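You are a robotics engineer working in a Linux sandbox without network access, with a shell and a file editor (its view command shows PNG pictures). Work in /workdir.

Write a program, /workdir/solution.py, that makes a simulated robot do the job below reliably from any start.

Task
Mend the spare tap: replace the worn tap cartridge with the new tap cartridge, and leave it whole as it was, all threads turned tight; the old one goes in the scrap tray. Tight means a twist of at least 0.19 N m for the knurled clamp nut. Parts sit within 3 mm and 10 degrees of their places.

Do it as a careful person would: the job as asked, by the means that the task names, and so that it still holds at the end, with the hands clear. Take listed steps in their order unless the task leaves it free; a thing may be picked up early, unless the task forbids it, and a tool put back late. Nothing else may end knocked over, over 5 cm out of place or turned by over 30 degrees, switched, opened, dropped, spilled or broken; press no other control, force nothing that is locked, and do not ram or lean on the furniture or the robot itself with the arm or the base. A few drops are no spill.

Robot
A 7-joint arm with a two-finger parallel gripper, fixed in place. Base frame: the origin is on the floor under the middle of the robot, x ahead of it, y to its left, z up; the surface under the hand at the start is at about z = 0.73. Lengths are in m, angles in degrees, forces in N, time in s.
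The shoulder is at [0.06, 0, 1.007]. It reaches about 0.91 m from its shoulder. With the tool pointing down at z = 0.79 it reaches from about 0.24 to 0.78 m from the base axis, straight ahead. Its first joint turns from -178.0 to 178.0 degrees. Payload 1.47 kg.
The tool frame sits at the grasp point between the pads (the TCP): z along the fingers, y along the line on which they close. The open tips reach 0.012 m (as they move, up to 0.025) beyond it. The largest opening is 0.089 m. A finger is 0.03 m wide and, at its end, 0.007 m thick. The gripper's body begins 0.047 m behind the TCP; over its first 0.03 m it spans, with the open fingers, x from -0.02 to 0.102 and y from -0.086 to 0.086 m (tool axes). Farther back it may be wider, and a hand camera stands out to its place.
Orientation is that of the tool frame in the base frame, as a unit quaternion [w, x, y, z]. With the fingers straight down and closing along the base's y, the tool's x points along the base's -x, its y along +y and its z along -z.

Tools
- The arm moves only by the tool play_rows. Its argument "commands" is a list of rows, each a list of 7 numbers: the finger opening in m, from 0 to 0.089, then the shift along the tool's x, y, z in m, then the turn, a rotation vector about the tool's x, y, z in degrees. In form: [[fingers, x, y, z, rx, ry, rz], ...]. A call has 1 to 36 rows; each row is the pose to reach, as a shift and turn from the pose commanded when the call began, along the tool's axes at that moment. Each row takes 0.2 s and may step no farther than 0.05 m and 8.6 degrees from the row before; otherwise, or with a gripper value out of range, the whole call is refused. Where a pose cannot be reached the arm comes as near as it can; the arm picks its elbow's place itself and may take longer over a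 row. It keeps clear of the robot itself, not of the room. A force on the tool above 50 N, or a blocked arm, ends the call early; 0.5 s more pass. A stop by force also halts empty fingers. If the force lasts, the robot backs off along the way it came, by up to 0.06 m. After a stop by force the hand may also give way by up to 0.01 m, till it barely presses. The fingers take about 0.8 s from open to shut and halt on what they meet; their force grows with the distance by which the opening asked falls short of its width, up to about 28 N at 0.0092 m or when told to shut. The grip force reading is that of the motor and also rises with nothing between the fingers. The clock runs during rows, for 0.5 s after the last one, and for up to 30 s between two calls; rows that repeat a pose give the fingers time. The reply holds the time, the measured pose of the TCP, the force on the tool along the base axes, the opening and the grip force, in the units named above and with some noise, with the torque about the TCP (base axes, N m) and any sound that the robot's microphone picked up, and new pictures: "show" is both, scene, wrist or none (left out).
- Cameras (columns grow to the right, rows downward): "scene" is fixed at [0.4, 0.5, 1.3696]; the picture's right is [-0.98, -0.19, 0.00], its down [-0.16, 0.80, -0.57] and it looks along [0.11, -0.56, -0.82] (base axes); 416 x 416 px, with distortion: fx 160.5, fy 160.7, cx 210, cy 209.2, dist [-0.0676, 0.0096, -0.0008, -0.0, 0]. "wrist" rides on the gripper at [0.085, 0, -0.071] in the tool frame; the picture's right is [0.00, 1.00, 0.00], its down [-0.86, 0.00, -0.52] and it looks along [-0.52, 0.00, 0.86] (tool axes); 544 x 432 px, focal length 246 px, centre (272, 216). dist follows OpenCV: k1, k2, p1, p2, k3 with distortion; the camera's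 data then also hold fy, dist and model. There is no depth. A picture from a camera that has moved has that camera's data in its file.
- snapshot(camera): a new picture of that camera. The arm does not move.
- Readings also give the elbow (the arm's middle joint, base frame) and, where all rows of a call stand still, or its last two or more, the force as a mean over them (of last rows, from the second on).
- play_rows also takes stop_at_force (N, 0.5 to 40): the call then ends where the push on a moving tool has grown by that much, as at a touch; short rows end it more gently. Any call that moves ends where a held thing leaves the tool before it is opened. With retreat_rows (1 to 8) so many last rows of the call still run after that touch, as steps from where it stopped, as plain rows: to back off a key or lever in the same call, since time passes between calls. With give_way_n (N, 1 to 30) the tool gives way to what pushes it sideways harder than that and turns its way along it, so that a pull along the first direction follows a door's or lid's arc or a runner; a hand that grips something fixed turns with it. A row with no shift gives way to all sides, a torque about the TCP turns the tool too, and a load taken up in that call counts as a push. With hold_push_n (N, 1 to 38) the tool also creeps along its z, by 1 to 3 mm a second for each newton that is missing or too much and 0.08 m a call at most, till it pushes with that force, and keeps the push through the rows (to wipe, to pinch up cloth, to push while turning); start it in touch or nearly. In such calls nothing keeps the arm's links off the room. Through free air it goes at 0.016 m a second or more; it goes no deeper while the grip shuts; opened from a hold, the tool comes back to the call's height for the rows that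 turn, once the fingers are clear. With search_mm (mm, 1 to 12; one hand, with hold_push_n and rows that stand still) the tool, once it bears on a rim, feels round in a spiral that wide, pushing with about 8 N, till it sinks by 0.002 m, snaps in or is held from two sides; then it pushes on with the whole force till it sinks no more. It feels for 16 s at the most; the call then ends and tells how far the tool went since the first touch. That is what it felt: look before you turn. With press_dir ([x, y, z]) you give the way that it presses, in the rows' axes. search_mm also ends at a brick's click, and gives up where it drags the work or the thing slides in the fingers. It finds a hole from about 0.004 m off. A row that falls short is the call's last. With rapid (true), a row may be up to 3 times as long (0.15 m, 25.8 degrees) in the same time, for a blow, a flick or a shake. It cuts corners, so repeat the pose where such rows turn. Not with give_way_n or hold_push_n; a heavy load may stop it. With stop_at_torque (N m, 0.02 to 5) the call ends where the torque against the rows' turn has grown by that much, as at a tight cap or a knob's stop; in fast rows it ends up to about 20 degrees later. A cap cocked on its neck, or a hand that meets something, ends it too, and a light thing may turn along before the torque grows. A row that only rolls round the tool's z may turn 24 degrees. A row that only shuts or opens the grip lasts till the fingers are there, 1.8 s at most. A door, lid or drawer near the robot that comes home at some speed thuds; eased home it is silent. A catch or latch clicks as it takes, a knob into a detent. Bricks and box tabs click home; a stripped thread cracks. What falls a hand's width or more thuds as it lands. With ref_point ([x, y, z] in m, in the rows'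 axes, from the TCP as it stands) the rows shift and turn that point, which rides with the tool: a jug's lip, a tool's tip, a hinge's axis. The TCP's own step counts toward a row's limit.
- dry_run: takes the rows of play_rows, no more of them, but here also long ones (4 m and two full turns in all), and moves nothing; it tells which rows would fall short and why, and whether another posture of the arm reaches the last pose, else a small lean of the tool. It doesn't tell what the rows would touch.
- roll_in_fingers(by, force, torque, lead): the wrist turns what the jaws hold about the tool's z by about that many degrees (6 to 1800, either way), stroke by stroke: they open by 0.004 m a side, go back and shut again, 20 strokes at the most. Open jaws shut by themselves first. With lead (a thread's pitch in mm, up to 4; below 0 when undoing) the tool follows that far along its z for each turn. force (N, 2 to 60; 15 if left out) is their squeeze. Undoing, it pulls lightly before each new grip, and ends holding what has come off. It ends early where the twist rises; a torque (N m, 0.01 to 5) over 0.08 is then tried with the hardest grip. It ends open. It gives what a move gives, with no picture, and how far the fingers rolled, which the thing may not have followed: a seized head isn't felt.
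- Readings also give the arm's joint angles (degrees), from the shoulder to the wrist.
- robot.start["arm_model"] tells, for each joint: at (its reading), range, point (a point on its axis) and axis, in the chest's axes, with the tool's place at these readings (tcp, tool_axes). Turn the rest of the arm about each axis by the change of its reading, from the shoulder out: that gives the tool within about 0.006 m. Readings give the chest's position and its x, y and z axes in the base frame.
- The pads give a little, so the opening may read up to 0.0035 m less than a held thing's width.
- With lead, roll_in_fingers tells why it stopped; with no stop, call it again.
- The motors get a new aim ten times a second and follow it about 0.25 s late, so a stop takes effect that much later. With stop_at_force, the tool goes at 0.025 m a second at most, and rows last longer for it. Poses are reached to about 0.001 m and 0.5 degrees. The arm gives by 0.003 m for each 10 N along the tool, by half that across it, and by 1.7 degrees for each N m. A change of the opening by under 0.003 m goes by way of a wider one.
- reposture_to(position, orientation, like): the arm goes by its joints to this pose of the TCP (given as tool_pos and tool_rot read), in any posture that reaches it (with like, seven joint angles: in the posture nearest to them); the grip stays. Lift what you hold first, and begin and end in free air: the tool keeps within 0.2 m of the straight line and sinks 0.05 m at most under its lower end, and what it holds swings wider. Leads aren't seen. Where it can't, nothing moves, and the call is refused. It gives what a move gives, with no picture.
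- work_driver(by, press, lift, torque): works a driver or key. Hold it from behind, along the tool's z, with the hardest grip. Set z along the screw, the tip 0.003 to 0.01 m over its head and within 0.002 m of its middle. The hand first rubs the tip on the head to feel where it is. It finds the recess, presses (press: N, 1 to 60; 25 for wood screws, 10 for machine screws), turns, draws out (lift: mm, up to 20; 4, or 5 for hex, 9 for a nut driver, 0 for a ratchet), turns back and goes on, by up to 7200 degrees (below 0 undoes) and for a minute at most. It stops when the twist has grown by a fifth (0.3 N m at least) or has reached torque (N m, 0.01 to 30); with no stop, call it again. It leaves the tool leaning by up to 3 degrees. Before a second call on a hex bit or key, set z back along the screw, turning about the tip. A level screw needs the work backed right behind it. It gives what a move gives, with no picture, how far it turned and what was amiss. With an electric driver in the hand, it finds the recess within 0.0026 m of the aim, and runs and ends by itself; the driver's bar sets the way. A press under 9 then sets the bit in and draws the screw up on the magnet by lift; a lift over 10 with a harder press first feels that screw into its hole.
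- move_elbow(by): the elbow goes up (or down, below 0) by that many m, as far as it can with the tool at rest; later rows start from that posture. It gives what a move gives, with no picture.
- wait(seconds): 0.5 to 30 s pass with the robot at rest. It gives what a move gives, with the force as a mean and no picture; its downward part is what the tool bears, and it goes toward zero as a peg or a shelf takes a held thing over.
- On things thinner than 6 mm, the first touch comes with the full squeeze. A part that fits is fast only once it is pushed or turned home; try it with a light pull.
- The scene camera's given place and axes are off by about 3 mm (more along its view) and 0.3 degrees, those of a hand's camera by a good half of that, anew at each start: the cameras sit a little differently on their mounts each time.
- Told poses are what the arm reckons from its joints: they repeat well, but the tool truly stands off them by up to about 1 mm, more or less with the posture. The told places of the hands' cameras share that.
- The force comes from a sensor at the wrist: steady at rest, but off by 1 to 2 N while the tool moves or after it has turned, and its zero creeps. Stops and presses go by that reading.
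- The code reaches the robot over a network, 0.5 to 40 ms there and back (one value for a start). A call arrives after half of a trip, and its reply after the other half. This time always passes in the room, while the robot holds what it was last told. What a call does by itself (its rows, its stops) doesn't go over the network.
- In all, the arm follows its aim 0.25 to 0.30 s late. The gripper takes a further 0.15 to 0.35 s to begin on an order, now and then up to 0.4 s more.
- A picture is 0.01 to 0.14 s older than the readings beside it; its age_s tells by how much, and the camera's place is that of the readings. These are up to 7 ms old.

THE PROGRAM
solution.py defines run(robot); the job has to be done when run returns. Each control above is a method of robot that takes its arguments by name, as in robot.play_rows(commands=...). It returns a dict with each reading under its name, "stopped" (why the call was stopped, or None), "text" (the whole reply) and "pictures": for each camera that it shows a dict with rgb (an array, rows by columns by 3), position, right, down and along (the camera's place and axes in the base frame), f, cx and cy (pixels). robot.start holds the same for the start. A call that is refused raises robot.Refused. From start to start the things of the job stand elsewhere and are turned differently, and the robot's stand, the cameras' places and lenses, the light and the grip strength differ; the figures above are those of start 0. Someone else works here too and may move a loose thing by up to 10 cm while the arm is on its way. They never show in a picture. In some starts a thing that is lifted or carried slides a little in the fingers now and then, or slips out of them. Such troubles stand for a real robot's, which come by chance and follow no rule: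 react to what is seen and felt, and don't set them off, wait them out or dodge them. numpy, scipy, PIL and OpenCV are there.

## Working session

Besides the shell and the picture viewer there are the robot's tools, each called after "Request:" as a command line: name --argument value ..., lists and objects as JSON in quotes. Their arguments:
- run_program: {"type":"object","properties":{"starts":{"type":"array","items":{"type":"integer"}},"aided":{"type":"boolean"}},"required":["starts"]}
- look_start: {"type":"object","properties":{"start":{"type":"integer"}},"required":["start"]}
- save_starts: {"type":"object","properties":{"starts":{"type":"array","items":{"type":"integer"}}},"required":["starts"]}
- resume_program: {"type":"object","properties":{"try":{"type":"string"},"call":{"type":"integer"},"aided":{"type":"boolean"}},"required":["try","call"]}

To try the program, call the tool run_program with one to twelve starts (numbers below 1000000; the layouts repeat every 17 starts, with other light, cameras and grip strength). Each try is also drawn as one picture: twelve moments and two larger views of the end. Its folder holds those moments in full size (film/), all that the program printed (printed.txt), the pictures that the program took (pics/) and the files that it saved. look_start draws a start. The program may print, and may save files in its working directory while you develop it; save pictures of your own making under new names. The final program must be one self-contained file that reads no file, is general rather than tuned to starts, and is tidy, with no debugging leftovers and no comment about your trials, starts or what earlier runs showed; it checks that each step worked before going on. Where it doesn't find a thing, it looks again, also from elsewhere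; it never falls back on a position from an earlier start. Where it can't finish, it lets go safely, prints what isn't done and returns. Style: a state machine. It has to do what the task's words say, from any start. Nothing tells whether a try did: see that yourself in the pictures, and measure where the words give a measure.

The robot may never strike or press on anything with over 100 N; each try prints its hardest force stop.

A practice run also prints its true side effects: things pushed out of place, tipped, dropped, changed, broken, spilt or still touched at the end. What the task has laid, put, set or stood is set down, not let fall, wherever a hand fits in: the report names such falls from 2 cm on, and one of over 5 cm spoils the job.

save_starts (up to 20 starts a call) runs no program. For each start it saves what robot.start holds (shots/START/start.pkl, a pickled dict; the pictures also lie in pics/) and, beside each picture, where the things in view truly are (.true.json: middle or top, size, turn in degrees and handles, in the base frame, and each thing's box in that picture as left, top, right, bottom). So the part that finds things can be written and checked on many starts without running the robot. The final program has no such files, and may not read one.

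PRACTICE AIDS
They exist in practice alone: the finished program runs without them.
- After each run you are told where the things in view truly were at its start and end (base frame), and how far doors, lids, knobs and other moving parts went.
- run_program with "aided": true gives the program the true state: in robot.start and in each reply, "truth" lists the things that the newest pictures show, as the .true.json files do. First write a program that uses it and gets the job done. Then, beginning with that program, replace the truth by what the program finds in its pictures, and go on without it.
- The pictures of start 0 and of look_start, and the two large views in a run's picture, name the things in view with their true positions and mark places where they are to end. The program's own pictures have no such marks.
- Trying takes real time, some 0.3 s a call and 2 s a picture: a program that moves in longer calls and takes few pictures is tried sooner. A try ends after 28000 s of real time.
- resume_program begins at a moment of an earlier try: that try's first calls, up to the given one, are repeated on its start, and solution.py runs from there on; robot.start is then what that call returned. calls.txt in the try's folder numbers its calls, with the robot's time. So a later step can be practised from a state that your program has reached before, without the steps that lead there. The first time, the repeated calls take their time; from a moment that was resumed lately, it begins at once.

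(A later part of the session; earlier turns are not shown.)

Request:
run_program --starts '[9,3,5,7,8,11,12,15]' --aided true

```text
start 9: the program ran to its end; ended at 725 s after 375 calls; force stops 0; side effects: none; picture: runs/018_start9/film.png
truly, at the start (base frame, m): tap cartridge middle [0.382, 0.346, 0.764], turned -109.0 degrees; tap cover middle [0.435, 0.45, 0.836], turned -90.0 degrees; tap handle middle [0.406, 0.45, 0.873], turned -90.0 degrees; scrap top [0.648, 0.132, 0.734], turned -107.0 degrees; tap leaflet middle [0.606, 0.429, 0.863], turned -82.0 degrees
truly, at the end (base frame, m): tap cartridge middle [0.433, 0.451, 0.842], turned -90.0 degrees; knurled clamp nut middle [0.373, 0.684, 0.743], turned -19.0 degrees; tap cover middle [0.447, 0.332, 0.748], turned 10.0 degrees; tap handle middle [0.395, 0.555, 0.743], turned 72.0 degrees; worn tap cartridge middle [0.647, 0.131, 0.768], turned 50.0 degrees; scrap top [0.648, 0.132, 0.734], turned -107.0 degrees; tap leaflet middle [0.606, 0.429, 0.863], turned -82.0 degrees
PUT_ASIDE: it slipped out of the fingers
STAND_UP: the fingers missed the clamp nut
LOCATE: the arm did not get there: out of reach
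LOCATE: the arm did not get there: out of reach
RECOVER: the arm did not get there: out of reach
LOCATE: the arm did not get there: out of reach
LOCATE: the arm did not get there: out of reach
LOCATE: the arm did not get there: out of reach
LOCATE: the arm did not get there: out of reach
LOCATE: the arm did not get there: out of reach
LOCATE: the arm did not get there: out of reach
RECOVER: the arm did not get there: out of reach
LOCATE: the arm did not get there: out of reach
LOCATE: the arm did not get there: out of reach
LOCATE: the arm did not get there: out of reach
LOCATE: the arm did not get there: out of reach
Not done: fit the clamp nut; fit the cover; fit the handle

start 3: the program ran to its end; ended at 932 s after 467 calls; force stops 0; side effects: none; picture: runs/018_start3/film.png
truly, at the start (base frame, m): tap cartridge middle [0.472, 0.154, 0.764], turned 46.0 degrees; tap cover middle [0.535, 0.35, 0.836], turned -90.0 degrees; tap handle middle [0.506, 0.35, 0.873], turned -90.0 degrees; scrap top [0.649, 0.017, 0.734], turned -79.0 degrees
truly, at the end (base frame, m): tap cartridge middle [0.534, 0.351, 0.842], turned -90.0 degrees; knurled clamp nut middle [0.535, 0.35, 0.834], turned -15.0 degrees; tap cover middle [0.505, 0.008, 0.754], turned -113.0 degrees; tap handle middle [0.522, 0.471, 0.743], turned -10.0 degrees; worn tap cartridge middle [0.647, 0.017, 0.768], turned -90.0 degrees; scrap top [0.649, 0.017, 0.734], turned -79.0 degrees; pump barrel middle [0.475, -0.035, 0.792], turned 0.0 degrees; valve ball middle [0.475, -0.086, 0.761], turned 0.0 degrees; drying block middle [0.475, -0.101, 0.752], turned 90.0 degrees; pump spring middle [0.475, -0.126, 0.749], turned 0.0 degrees; pump head middle [0.57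, -0.126, 0.741], turned 0.0 degrees; scrap tray middle [0.649, 0.017, 0.742], turned -79.0 degrees; pump piston middle [0.475, -0.17, 0.759], turned 0.0 degrees; dispenser jar middle [0.5, -0.27, 0.782], turned -90.0 degrees; dispenser leaflet middle [0.729, -0.27, 0.863], turned -90.0 degrees; tap leaflet middle [0.69, 0.322, 0.863], turned -93.0 degrees
SEAT: it slipped out of the fingers
SEAT: it slipped out of the fingers
STAND_UP: there is no room to grip the cover
STAND_UP: there is no room to grip the cover
STAND_UP: there is no room to grip the cover
STAND_UP: there is no room to grip the cover
STAND_UP: there is no room to grip the cover
STAND_UP: there is no room to grip the cover
STAND_UP: there is no room to grip the cover
STAND_UP: there is no room to grip the cover
STAND_UP: there is no room to grip the cover
Not done: fit the cover; fit the handle

start 5: the program ran to its end; ended at 802 s after 413 calls; force stops 0; side effects: none; picture: runs/018_start5/film.png
truly, at the start (base frame, m): tap cartridge middle [0.118, 0.411, 0.764], turned 94.0 degrees; tap cover middle [0.06, 0.555, 0.836], turned -45.0 degrees; tap handle middle [0.04, 0.535, 0.873], turned -45.0 degrees; scrap top [0.33, 0.398, 0.734], turned -56.0 degrees; pump barrel middle [0.29, 0.24, 0.792], turned 45.0 degrees; scrap tray middle [0.33, 0.398, 0.742], turned -56.0 degrees; pump head middle [0.422, 0.243, 0.741], turned 45.0 degrees; valve ball middle [0.326, 0.204, 0.761], turned 45.0 degrees; drying block middle [0.337, 0.194, 0.752], turned 135.0 degrees; pump spring middle [0.354, 0.176, 0.749], turned 45.0 degrees; dispenser leaflet middle [0.636, 0.254, 0.863], turned -45.0 degrees
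truly, at the end (base frame, m): tap cover middle [0.06, 0.555, 0.836], turned -134.0 degrees; tap handle middle [0.04, 0.535, 0.873], turned -45.0 degrees; worn tap cartridge middle [0.327, 0.395, 0.768], turned -44.0 degrees; scrap top [0.33, 0.398, 0.734], turned -56.0 degrees; tap leaflet middle [0.187, 0.694, 0.863], turned -49.0 degrees
SCRAP: it slipped out of the fingers
SEAT: it slipped out of the fingers
SEAT: it slipped out of the fingers
The tap is mended and the worn cartridge is in the scrap tray.

start 7: the program ran to its end; ended at 716 s after 348 calls; force stops 0; side effects: none; picture: runs/018_start7/film.png
truly, at the start (base frame, m): tap cartridge middle [0.464, 0.335, 0.764], turned -15.0 degrees; tap cover middle [0.535, 0.4, 0.836], turned -90.0 degrees; tap handle middle [0.506, 0.4, 0.873], turned -90.0 degrees; scrap top [0.507, 0.154, 0.734], turned 66.0 degrees; pump barrel middle [0.475, 0.015, 0.792], turned 0.0 degrees; valve ball middle [0.475, -0.036, 0.761], turned 0.0 degrees; pump piston middle [0.475, -0.12, 0.759], turned 0.0 degrees; pump spring middle [0.475, -0.076, 0.749], turned 0.0 degrees; drying block middle [0.475, -0.051, 0.752], turned 90.0 degrees; dispenser jar middle [0.5, -0.22, 0.782], turned -90.0 degrees; pump head middle [0.57, -0.076, 0.741], turned 0.0 degrees
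truly, at the end (base frame, m): tap cartridge middle [0.474, 0.347, 0.742], turned -105.0 degrees; knurled clamp nut middle [0.466, 0.542, 0.743], turned 8.0 degrees; tap cover middle [0.544, 0.301, 0.748], turned 170.0 degrees; tap handle middle [0.523, 0.52, 0.743], turned -30.0 degrees; worn tap cartridge middle [0.505, 0.154, 0.768], turned -90.0 degrees; scrap top [0.507, 0.154, 0.734], turned 66.0 degrees; tap leaflet middle [0.717, 0.428, 0.863], turned -90.0 degrees; scrap tray middle [0.507, 0.154, 0.742], turned 66.0 degrees; pump barrel middle [0.475, 0.015, 0.792], turned 0.0 degrees; drying block middle [0.475, -0.051, 0.752], turned 90.0 degrees
PUT_ASIDE: the arm did not get there: out of reach
SEAT: it slipped out of the fingers
STAND_UP: there is no room to grip the new cartridge
STAND_UP: there is no room to grip the new cartridge
STAND_UP: there is no room to grip the new cartridge
STAND_UP: there is no room to grip the new cartridge
STAND_UP: there is no room to grip the new cartridge
STAND_UP: there is no room to grip the new cartridge
STAND_UP: there is no room to grip the new cartridge
STAND_UP: there is no room to grip the new cartridge
STAND_UP: there is no room to grip the new cartridge
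Not done: fit the new cartridge; fit the clamp nut; fit the cover; fit the handle

start 8: the program ran to its end; ended at 923 s after 563 calls; force stops 0; side effects: none; picture: runs/018_start8/film.png
truly, at the start (base frame, m): tap cartridge middle [0.461, 0.119, 0.764], turned 140.0 degrees; tap cover middle [0.435, 0.3, 0.836], turned -90.0 degrees; tap handle middle [0.406, 0.3, 0.873], turned -90.0 degrees; scrap top [0.542, -0.004, 0.734], turned -64.0 degrees; pump barrel middle [0.375, -0.085, 0.792], turned 0.0 degrees; scrap tray middle [0.542, -0.004, 0.742], turned -64.0 degrees; valve ball middle [0.375, -0.136, 0.761], turned 0.0 degrees; drying block middle [0.375, -0.151, 0.752], turned 90.0 degrees; pump head middle [0.47, -0.176, 0.741], turned 0.0 degrees; pump spring middle [0.375, -0.176, 0.749], turned 0.0 degrees; pump piston middle [0.375, -0.22, 0.759], turned 0.0 degrees; tap leaflet middle [0.615, 0.34, 0.863], turned -95.0 degrees
truly, at the end (base frame, m): tap cover middle [0.435, 0.3, 0.836], turned -56.0 degrees; tap handle middle [0.406, 0.3, 0.873], turned -89.0 degrees; worn tap cartridge middle [0.539, -0.003, 0.768], turned -68.0 degrees; scrap top [0.542, -0.004, 0.734], turned -64.0 degrees; tap leaflet middle [0.615, 0.34, 0.863], turned -95.0 degrees
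PUT_ASIDE: it slipped out of the fingers
SCRAP: it slipped out of the fingers
The tap is mended and the worn cartridge is in the scrap tray.

start 11: the program ran to its end; ended at 850 s after 430 calls; force stops 0; side effects: none; picture: runs/018_start11/film.png
truly, at the start (base frame, m): tap cartridge middle [0.568, 0.221, 0.764], turned 159.0 degrees; tap cover middle [0.585, 0.35, 0.836], turned -90.0 degrees; tap handle middle [0.556, 0.35, 0.873], turned -90.0 degrees; scrap top [0.698, 0.041, 0.734], turned -84.0 degrees
truly, at the end (base frame, m): tap cover middle [0.585, 0.35, 0.836], turned -158.0 degrees; tap handle middle [0.556, 0.35, 0.873], turned -90.0 degrees; worn tap cartridge middle [0.695, 0.038, 0.768], turned -26.0 degrees; scrap top [0.698, 0.041, 0.734], turned -84.0 degrees; tap leaflet middle [0.743, 0.328, 0.863], turned -89.0 degrees
PUT_ASIDE: it slipped out of the fingers
SCRAP: it slipped out of the fingers
The tap is mended and the worn cartridge is in the scrap tray.

start 12: the program ran to its end; ended at 1252 s after 578 calls; force stops 0; side effects: none; picture: runs/018_start12/film.png
truly, at the start (base frame, m): tap cartridge middle [0.436, 0.273, 0.764], turned -156.0 degrees; tap cover middle [0.535, 0.35, 0.836], turned -90.0 degrees; tap handle middle [0.506, 0.35, 0.873], turned -90.0 degrees; scrap top [0.64, 0.035, 0.734], turned -91.0 degrees
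truly, at the end (base frame, m): tap cover middle [0.535, 0.35, 0.836], turned -167.0 degrees; tap handle middle [0.551, 0.547, 0.743], turned -47.0 degrees; worn tap cartridge middle [0.638, 0.036, 0.768], turned -90.0 degrees; scrap top [0.64, 0.035, 0.734], turned -91.0 degrees; tap leaflet middle [0.725, 0.409, 0.863], turned -94.0 degrees
SEAT: it slipped out of the fingers
SEAT: it slipped out of the fingers
STAND_UP: the clamp nut did not come to rest where it should
STAND_UP: the place is out of reach
STAND_UP: the place is out of reach
STAND_UP: the place is out of reach
STAND_UP: the place is out of reach
STAND_UP: the place is out of reach
STAND_UP: the place is out of reach
STAND_UP: the place is out of reach
STAND_UP: the place is out of reach
Not done: fit the handle

start 15: the program ran to its end; ended at 2066 s after 782 calls; force stops 0; side effects: tr handle on the floor; picture: runs/018_start15/film.png
truly, at the start (base frame, m): tap cartridge middle [0.388, 0.258, 0.764], turned -106.0 degrees; tap cover middle [0.385, 0.35, 0.836], turned -90.0 degrees; tap handle middle [0.356, 0.35, 0.873], turned -90.0 degrees; scrap top [0.483, 0.063, 0.734], turned -119.0 degrees
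truly, at the end (base frame, m): tap cartridge middle [0.388, 0.258, 0.764], turned -106.0 degrees; tap cover middle [0.385, 0.35, 0.836], turned -90.0 degrees; worn tap cartridge middle [0.383, 0.35, 0.842], turned -90.0 degrees; scrap top [0.483, 0.063, 0.734], turned -119.0 degrees; tap leaflet middle [0.583, 0.374, 0.863], turned -92.0 degrees
PUT_ASIDE: it slipped out of the fingers
LOCATE: the handle is nowhere to be seen
LOCATE: the handle is nowhere to be seen
LOCATE: the handle is nowhere to be seen
LOCATE: the handle is nowhere to be seen
LOCATE: the handle is nowhere to be seen
LOCATE: the handle is nowhere to be seen
LOCATE: the handle is nowhere to be seen
LOCATE: the handle is nowhere to be seen
LOCATE: the handle is nowhere to be seen
LOCATE: the handle is nowhere to be seen
STAND_UP: there is no room to grip the handle
STAND_UP: there is no room to grip the handle
Not done: take off the handle; take off the cover; take off the clamp nut; scrap the worn cartridge; fit the new cartridge; fit the clamp nut; fit the cover; fit the handle
```

```bash
cd /workdir; dev/sum 018 | cut -c1-1100
```

```text
## runs/018_start11  86 pics cpu 77  | tap  -0 13 yaw -0 | disp 0 -10 yaw -0
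off:ha@135 off:co@148 [Slipped it slipped out of the fingers] RECOVER:co@152 LOCATE:co@154 STAND_UP:co@167 off:cl@234 off:wo@251 [Slipped it slipped out of the fingers] RECOVER:wo@255 LOCATE:wo@257 PICK_UP:wo@270 SCRAP:wo@278 fit:ne@301 fit:cl@323 fit:co@393 fit:ha@416 WITHDRAW:ca@429 
## runs/018_start12  155 pics cpu 209  | tap  0 11 yaw -0 | disp 3 -8 yaw -1
off:ha@95 off:co@111 off:cl@165 off:wo@178 FIND_KEY:ne@187 PICK_UP:ne@194 SEAT:ne@205 [Slipped it slipped out of the fingers] RECOVER:ne@208 LOCATE:ne@210 fit:ne@237 PICK_UP:cl@248 SEAT:cl@255 [Slipped it slipped out of the fingers] RECOVER:cl@258 LOCATE:cl@260 STAND_UP:cl@273 LOCATE:cl@287 STAND_UP:cl@300 [Trouble the clamp nut did not come to rest where it should] RECOVER:cl@310 STAND_UP:cl@312 LOCATE:cl@317 STAND_UP:cl@330 fit:cl@351 fit:co@417 PICK_UP:ha@427 LOCATE:ha@430 PICK_UP:ha@443 STAND_UP:ha@443 [Trouble the place is out of reach] RECOVER:ha@444 LOCATE:ha@446 PICK_UP:ha@459 STAND_UP:ha@459 [Trouble the place is out of reach] RECOVER:ha@463 LOCATE:ha@465 PICK_UP:ha@478 STAND_UP:ha@478 [Trouble the place is out of reach] RECOVER:ha@479 LOCATE:ha@481 PICK_UP:ha@494 STAND_UP:ha@494 [Trouble the place is out of reach] RECOVER:ha@495 LOCATE:ha@497 PICK_UP:ha@510 STAND_UP:ha@510 [Trouble the place is out of reach] RECOVER:ha@511 LOCATE:ha@513 PICK_UP:ha@526 STAND_UP:ha@526 [Trouble the place is out of reach] RECOVER:ha@530 LOCATE:ha@532 PICK_UP:ha@545 STAND_UP:ha@545 [Trouble the
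## runs/018_start15  258 pics cpu 551  | tap  0 10 yaw -0 | disp -2 -12 yaw 1
off:ha@95 [Slipped it slipped out of the fingers] RECOVER:ha@99 LOCATE:ha@101 [Trouble the handle is nowhere to be seen] RECOVER:ha@163 LOCATE:ha@165 [Trouble the handle is nowhere to be seen] RECOVER:ha@228 LOCATE:ha@230 [Trouble the handle is nowhere to be seen] RECOVER:ha@292 LOCATE:ha@294 [Trouble the handle is nowhere to be seen] RECOVER:ha@354 LOCATE:ha@356 [Trouble the handle is nowhere to be seen] RECOVER:ha@422 LOCATE:ha@424 [Trouble the handle is nowhere to be seen] RECOVER:ha@492 LOCATE:ha@494 [Trouble the handle is nowhere to be seen] RECOVER:ha@556 LOCATE:ha@558 [Trouble the handle is nowhere to be seen] RECOVER:ha@619 LOCATE:ha@621 [Trouble the handle is nowhere to be seen] RECOVER:ha@688 LOCATE:ha@690 [Trouble the handle is nowhere to be seen] RECOVER:ha@752 LOCATE:ha@754 STAND_UP:ha@767 [Trouble there is no room to grip the handle] RECOVER:ha@767 LOCATE:ha@769 STAND_UP:ha@781 [Trouble there is no room to grip the handle] GIVE_UP:ha@781 
## runs/018_start3  118 pics cpu 103  | tap  -1 14 yaw 1 | disp -2 -8 yaw -1
off:ha@89 off:co@101 off:cl@152 off:wo@171 fit:ne@195 PICK_UP:cl@206 SEAT:cl@217 [Slipped it slipped out of the fingers] RECOVER:cl@220 LOCATE:cl@222 fit:cl@242 PICK_UP:co@312 SEAT:co@320 [Slipped it slipped out of the fingers] RECOVER:co@323 LOCATE:co@325 STAND_UP:co@338 [Trouble there is no room to grip the cover] RECOVER:co@338 LOCATE:co@340 STAND_UP:co@353 [Trouble there is no room to grip the cover] RECOVER:co@353 LOCATE:co@355 STAND_UP:co@368 [Trouble there is no room to grip the cover] RECOVER:co@368 LOCATE:co@370 STAND_UP:co@384 [Trouble there is no room to grip the cover] RECOVER:co@384 LOCATE:co@386 STAND_UP:co@400 [Trouble there is no room to grip the cover] RECOVER:co@400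 LOCATE:co@402 STAND_UP:co@415 [Trouble there is no room to grip the cover] RECOVER:co@415 LOCATE:co@417 STAND_UP:co@432 [Trouble there is no room to grip the cover] RECOVER:co@432 LOCATE:co@434 STAND_UP:co@447 [Trouble there is no room to grip the cover] RECOVER:co@447 LOCATE:co@449 STAND_UP:co@464 [Trouble there is no room to grip the cover] RECOVER:co@464 GIVE_UP:co@466 
## runs/018_start5  87 pics cpu 55  | tap  0 11 yaw -0 | disp -0 -8 yaw -0
off:ha@86 off:co@102 off:cl@152 off:wo@168 [Slipped it slipped out of the fingers] RECOVER:wo@172 LOCATE:wo@174 PICK_UP:wo@189 SCRAP:wo@197 fit:ne@220 PICK_UP:cl@235 SEAT:cl@243 [Slipped it slipped out of the fingers] RECOVER:cl@244 LOCATE:cl@246 fit:cl@274 fit:co@344 PICK_UP:ha@357 SEAT:ha@368 [Slipped it slipped out of the fingers] RECOVER:ha@371 LOCATE:ha@373 fit:ha@395 WITHDRAW:ca@412 
## runs/018_start7  108 pics cpu 108  | tap  1 7 yaw 1 | disp 1 -8 yaw -1
off:ha@91 [Trouble the arm did not get there: out of reach] RECOVER:ha@96 LOCATE:ha@98 off:co@117 off:cl@169 off:wo@181 FIND_KEY:ne@189 PICK_UP:ne@196 SEAT:ne@203 [Slipped it slipped out of the fingers] RECOVER:ne@206 LOCATE:ne@208 STAND_UP:ne@221 [Trouble there is no room to grip the new cartridge] RECOVER:ne@221 LOCATE:ne@223 STAND_UP:ne@236 [Trouble there is no room to grip the new cartridge] RECOVER:ne@236 LOCATE:ne@238 STAND_UP:ne@251 [Trouble there is no room to grip the new cartridge] RECOVER:ne@251 LOCATE:ne@253 STAND_UP:ne@266 [Trouble there is no room to grip the new cartridge] RECOVER:ne@266 LOCATE:ne@268 STAND_UP:ne@284 [Trouble there is no room to grip the new cartridge] RECOVER:ne@284 LOCATE:ne@286 STAND_UP:ne@299 [Trouble there is no room to grip the new cartridge] RECOVER:ne@299 LOCATE:ne@301 STAND_UP:ne@314 [Trouble there is no room to grip the new cartridge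] RECOVER:ne@314 LOCATE:ne@316 STAND_UP:ne@329 [Trouble there is no room to grip the new cartridge] RECOVER:ne@329 LOCATE:ne@331 STAND_UP:ne@347 [Trouble there is no room to grip the new cartridge] GIVE_UP:ne@347 
## runs/018_start8  74 pics cpu 47  | tap  0 11 yaw -0 | disp 3 -7 yaw -0
off:ha@91 off:co@104 off:cl@158 [Slipped it slipped out of the fingers] RECOVER:cl@162 LOCATE:cl@164 off:wo@191 [Slipped it slipped out of the fingers] RECOVER:wo@195 LOCATE:wo@197 PICK_UP:wo@210 SCRAP:wo@222 fit:ne@244 fit:cl@266 fit:co@525 fit:ha@546 WITHDRAW:ca@562 
## runs/018_start9  89 pics cpu 87  | tap  2 8 yaw -0 | disp 4 -12 yaw -0
off:ha@96 off:co@112 off:cl@164 [Slipped it slipped out of the fingers] RECOVER:cl@168 LOCATE:cl@170 STAND_UP:cl@183 off:wo@210 fit:ne@235 PICK_UP:cl@245 STAND_UP:cl@245 [Trouble the fingers missed the clamp nut] RECOVER:cl@254 LOCATE:cl@256 [Trouble the arm did not get there: out of reach] RECOVER:cl@264 LOCATE:cl@266 [Trouble the arm did not get there: out of reach] RECOVER:cl@268 [Trouble the arm did not get there: out of reach] RECOVER:cl@270 LOCATE:cl@272 [Trouble the arm did not get there: out of reach] RECOVER:cl@280 LOCATE:cl@282 [Trouble the arm did not get there: out of reach] RECOVER:cl@290 LOCATE:cl@292 [Trouble the arm did not get there: out of reach] RECOVER:cl@300 LOCATE:cl@302 [Trouble the arm did not get there: out of reach] RECOVER:cl@310 LOCATE:cl@312 [Trouble the arm did not get there: out of reach] RECOVER:cl@320 LOCATE:cl@322 [Trouble the arm did not get there: out of reach] RECOVER:cl@330 [Trouble the arm did not get there: out of reach] RECOVER:cl@332 LOCATE:cl@334 [Trouble the arm did not get there: out of reach] RECOVER:cl@342 LOCATE:cl@344 [Trouble the arm 
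```

```bash
cd /workdir; dev/lg 018_start8 266 345 | grep -v 'regrip' | awk '/nip_up\/roll/{c++; if(c%8!=1) next} {print}' | cut -c1-150; dev/lg 018_start8 345 525 | grep 'genexpr\|check' | cut -c1-150
```

```text
266 pick_up/close_on/grip t487 404.0 366.3 756.6 a -75 -0 1 F 0.3 0.2 0.1 T -0.01 w42.0 J 6 121 -6 32 -53
== SEAT clamp nut call 266 cpu 45
267 seat/travel t492 434.8 300.5 924.7 a -31 -0 0 F 0.2 -0.1 -0.8 T -0.03 w42.0 J 8 118 0 56 -109
268 seat/feel t495 434.9 300.4 872.4 a -31 -0 0 F -0.1 -0.1 -0.9 T 0.01 w42.0 J 8 122 -1 48 -108
269 seat/feel t497 434.9 300.2 858.5 a -31 -0 0 F 0.1 0.0 -0.2 T -0.01 w42.0 J 8 123 -2 46 -108 row 9: TOUCH
270 seat t502 436.2 299.2 853.2 a -32 1 -0 F -0.1 0.2 0.3 T -0.03 w42.0 J 9 123 -1 45 -108 the tool went since the first touch: [0.0009, -0.0012, -0.0
== TIGHTEN clamp nut call 270 cpu 45
271 tighten/roll t513 435.8 299.8 852.3 a 108 -1 0 F -4.3 -1.2 5.0 T 0.08 w42.0 J -9 124 3 45 108
276 tighten/roll t529 435.9 299.1 851.3 a 106 -0 -0 F 1.5 -2.1 0.5 T 0.08 w42.5 J -8 124 2 44 110
281 tighten/roll t543 435.6 299.4 850.6 a -180 -0 -0 F 0.1 0.2 0.4 T 0.07 w41.3 J 0 123 0 45 37 row 20: the torque grew by the amount asked
286 tighten/nip_up/rest t550 435.3 299.9 852.6 a -32 1 -0 F 0.4 0.0 0.4 T 0.01 w41.5 J 15 123 -3 45 -107
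287 tighten/nip_up/roll t551 435.3 299.9 852.6 a -34 1 -0 F 0.3 0.3 0.3 T 0.05 w41.5 J 15 123 -3 45 -104
295 tighten/nip_up/roll t560 435.4 300.0 852.5 a -54 1 -0 F 0.4 0.1 0.2 T 0.06 w41.5 J 13 123 -2 45 -85
303 tighten/nip_up/roll t569 435.6 300.1 852.4 a -74 1 -0 F 0.3 0.4 0.3 T 0.07 w41.5 J 11 123 -2 45 -65
311 tighten/nip_up/roll t578 435.8 300.1 852.3 a -94 1 -0 F 2.5 -0.8 0.1 T 0.09 w41.5 J 10 123 -1 45 -45
319 tighten/nip_up/roll t587 436.1 299.9 852.3 a -114 0 -0 F 2.4 -0.7 0.6 T 0.09 w41.5 J 8 124 -1 45 -26
331 tighten/roll t607 436.7 299.8 852.0 a -151 0 -0 F 0.7 0.2 0.4 T 0.03 w42.0 J 2 124 0 44 9 row 16: the torque grew by the amount asked
336 tighten/nip_up/rest t613 434.9 300.0 851.5 a -31 0 0 F -0.2 0.0 0.0 T -0.03 w42.0 J 15 124 -3 44 -107
337 tighten/nip_up/roll t614 434.9 300.0 851.5 a -33 0 0 F 0.0 0.0 -0.1 T 0.04 w42.0 J 15 124 -3 44 -105
345 tighten/nip_up/roll t623 435.0 300.3 851.4 a -53 0 0 F 0.1 -0.2 -0.2 T 0.06 w42.0 J 13 124 -3 44 -85
481 tighten/<genexpr>/roll t802 435.8 300.4 850.3 a -107 0 0 F 0.6 0.7 0.2 T 0.02 w42.0 J 16 124 -4 44 -30 row 27: the torque grew by the amount asked
509 check_seat/top_on_tap t830 435.3 299.6 885.2 a -65 0 0 F 0.3 0.4 0.1 T 0.02 w63.6 J 21 122 -3 50 -73
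510 check_seat/top_on_tap/grip t832 434.6 300.3 884.7 a -65 -0 0 F -0.1 0.0 0.0 T 0.02 w22.1 J 21 122 -4 49 -72
511 check_seat/top_on_tap/feel t833 434.6 300.3 884.7 a -65 -0 0 F 0.0 0.0 0.1 T 0.01 w22.1 J 21 122 -4 49 -72
512 check_seat/top_on_tap/feel t836 435.2 300.2 872.9 a -65 -0 0 F -0.2 -0.3 0.7 T 0.0 w22.3 J 21 123 -4 48 -72 row 15: TOUCH
513 check_seat/top_on_tap t837 435.1 299.9 884.5 a -65 0 1 F -0.1 0.0 -0.1 T 0.01 w22.1 J 21 122 -4 49 -73
```

```bash
cd /workdir; dev/lg 018_start7 92 97; echo; dev/lg 018_start9 245 270 0.4 | grep -v centre_on; echo;  dev/lg 018_start15 94 100; grep -h DROP -B2 -A1 runs/018*/log.txt | grep 'travel' | awk '{print $2,$4,$5,$6}' | paste - - - -
```

```text
      fit 0.71 new cartridge 463.3 337.7 763.9 yaw 166 tilt 0 | err -0.7 2.7 -0.1 yaw -89 tt 0 free 3 0.0s
      fit 0.59 scrap tray 508.4 155.1 742.0 yaw -24 tilt 0 | err 1.4 1.1 0.0 yaw -0 tt 0 free 3 0.0s
93 put_aside/set_down/travel t151 537.7 545.4 782.2 a -120 0 0 F -0.4 0.2 -0.7 T -0.01 w40.0 J 2 25 -2 77 -10
94 put_aside/set_down/feel t154 537.4 545.5 758.5 a -120 0 0 F 0.1 -0.4 1.2 T 0.0 w40.0 J 1 24 -1 76 -10 row 16: TOUCH
95 put_aside/let_go/grip t156 537.4 545.5 758.5 a -120 -0 0 F 0.5 0.0 0.0 T -0.01 w62.1 J 1 24 -1 76 -10
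96 put_aside/confirm_resting t157 537.2 545.8 792.3 a -120 0 0 F 0.4 0.1 0.1 T -0.01 w62.1 J 1 20 -2 81 -10 out of reach, approached as far as the arm can: row 4 (row 4: the arm is stretched; short by
!! Trouble the arm did not get there: out of reach
== RECOVER handle call 96 cpu 29
97 recover/rest t160 537.2 545.6 791.9 a -120 0 0 F 0.4 0.3 0.3 T -0.01 w62.1 J 1 20 -2 81 -10

245 check_seat/top_on_tap t482 435.2 450.7 912.3 a 180 -0 0 F 0.1 -0.1 0.0 T 0.0 w0.0 J -11 92 5 62 47
== PICK_UP clamp nut call 245 cpu 58
== STAND_UP clamp nut call 245 cpu 59
246 stand_up/pinch/grip t491 435.1 450.7 912.2 a 180 -0 0 F 0.2 -0.3 0.2 T 0.0 w64.4 J -11 92 5 62 47
247 stand_up/pinch/travel t496 421.8 639.1 815.9 a -13 -14 0 F 0.1 0.1 -1.6 T -0.04 w64.4 J 10 35 -24 73 -96
248 stand_up/pinch/travel t498 420.0 670.6 816.5 a 15 -16 0 F 0.4 -0.2 -1.5 T -0.03 w64.4 J 14 39 -28 64 -120
252 stand_up/pinch/reach_down/feel t503 421.2 671.4 766.5 a 15 -16 0 F -0.2 -0.1 -0.1 T 0.0 w64.4 J 13 38 -29 60 -119
253 stand_up/pinch/close_on/grip t505 421.2 671.5 766.5 a 15 -16 0 F -0.1 0.2 0.0 T -0.01 w0.0 J 13 38 -29 60 -119
254 stand_up/pinch/close_on/grip t506 421.2 671.5 766.5 a 15 -16 0 F -0.2 0.3 0.2 T -0.01 w64.0 J 13 38 -29 60 -119
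!! Trouble the fingers missed the clamp nut
== RECOVER clamp nut call 254 cpu 66
255 recover/rest t509 421.2 671.5 766.5 a 15 -16 0 F 0.1 0.4 0.1 T -0.01 w64.0 J 13 38 -29 60 -119
256 recover/back_off t510 420.4 671.1 805.8 a 16 -16 0 F -0.6 0.7 -0.4 T -0.03 w64.0 J 14 39 -28 63 -120
== LOCATE clamp nut call 256 cpu 66
257 locate/look_for/grip t511 421.0 671.2 806.7 a 16 -17 0 F 0.1 0.5 -0.1 T -0.02 w88.1 J 14 40 -28 63 -120
258 locate/look_for/look_around/travel t514 386.6 601.0 969.8 a 2 -0 0 F 0.1 -0.1 0.2 T 0.0 w88.1 J 1 40 -1 88 -120
260 locate/look_for/look_around/travel t519 386.5 601.2 970.1 a -118 0 0 F 0.0 0.4 1.2 T 0.05 w88.1 J -12 38 10 89 -3
262 locate/look_for/look_around/travel t523 386.8 600.9 969.0 a 122 -0 -0 F -0.3 0.5 1.2 T 0.03 w88.1 J -26 38 20 90 113
      fit 0.63 clamp nut 373.1 685.2 743.2 yaw 17 tilt 0 | err 0.1 1.2 0.2 yaw 126 tt 0 free 3 0.4s
264 locate/look_for/inspect/look_around/travel t526 363.1 634.1 931.8 a 125 -0 -0 F -0.2 0.3 1.3 T 0.04 w88.1 J -13 21 12 93 117 out of reach, approached as far as the arm can: row 5 (row 5: the arm i
!! Trouble the arm did not get there: out of reach
== RECOVER clamp nut call 264 cpu 68
265 recover/rest t529 363.1 633.9 931.7 a 125 -0 -0 F -0.2 0.2 1.5 T 0.04 w88.1 J -13 21 12 93 117
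266 recover/back_off t530 362.1 631.6 940.4 a 125 -0 -0 F -0.3 0.3 1.3 T 0.04 w88.1 J -13 21 12 94 117
== LOCATE clamp nut call 266 cpu 68
267 locate/look_for/grip t531 362.1 631.7 940.8 a 125 -0 -0 F -0.4 0.2 0.8 T 0.04 w88.1 J -13 21 12 94 117
268 locate/look_for/look_around/travel t532 368.2 624.0 955.2 a 124 -0 -0 F -0.4 0.3 0.9 T 0.03 w88.1 J -13 20 11 95 117 out of reach, approached as far as the arm can: row 3 (row 3: the arm is stretc
!! Trouble the arm did not get there: out of reach
== RECOVER clamp nut call 268 cpu 68
269 recover/rest t534 368.0 624.1 954.9 a 124 -0 -0 F -0.7 0.3 0.7 T 0.04 w88.1 J -13 20 11 95 117
270 recover/back_off t535 367.6 622.9 957.9 a 124 -0 -0 F -0.3 0.8 1.3 T 0.04 w88.1 J -13 20 11 96 117 out of reach, approached as far as the arm can: row 1 (row 1: the arm is stretched; short by 0.00
!! Trouble the arm did not get there: out of reach
== RECOVER clamp nut call 270 cpu 68

94 pull_off/feel t145 384.6 351.1 907.6 a 180 0 0 F 0.0 -0.3 -0.3 T -0.01 w40.0 J -3 120 0 53 47 heard: pop
95 pull_off/back_off t146 384.5 350.9 928.5 a 180 0 0 F -0.6 -0.3 -0.8 T 0.0 w40.0 J -3 118 0 57 47
== PUT_ASIDE handle call 95 cpu 28
      fit 0.46 new cartridge 387.4 257.3 763.8 yaw 152 tilt 0 | err -0.6 -0.7 -0.2 yaw -12 tt 0 free 3 0.0s
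      DROP
99 put_aside/set_down/travel t150 383.6 370.5 927.6 a -173 0 0 F -0.3 -0.7 0.1 T 0.0 w0.0 J -2 115 0 57 42 heard: thud
!! Slipped it slipped out of the fingers
== RECOVER handle call 99 cpu 29
100 recover/rest t153 383.6 370.5 927.6 a -173 0 0 F -0.3 -0.7 0.2 T 0.0 w0.0 J -2 115 0 57 42
put_aside/set_down/travel 560.3 186.2 853.9	scrap/travel 662.8 131.7 916.3	seat/travel 478.5 304.7 901.3	seat/travel 529.1 253.2 855.1
put_aside/set_down/travel 383.6 370.5 927.6	seat/travel 526.5 100.2 795.9	seat/travel 517.3 291.4 918.4	scrap/travel 121.2 516.1 907.0
seat/travel -16.9 647.1 824.2	seat/travel 504.9 375.3 930.3	put_aside/set_down/travel 412.5 364.5 904.4	scrap/travel 465.9 210.5 866.2
put_aside/set_down/travel 418.2 545.1 864.7			
```

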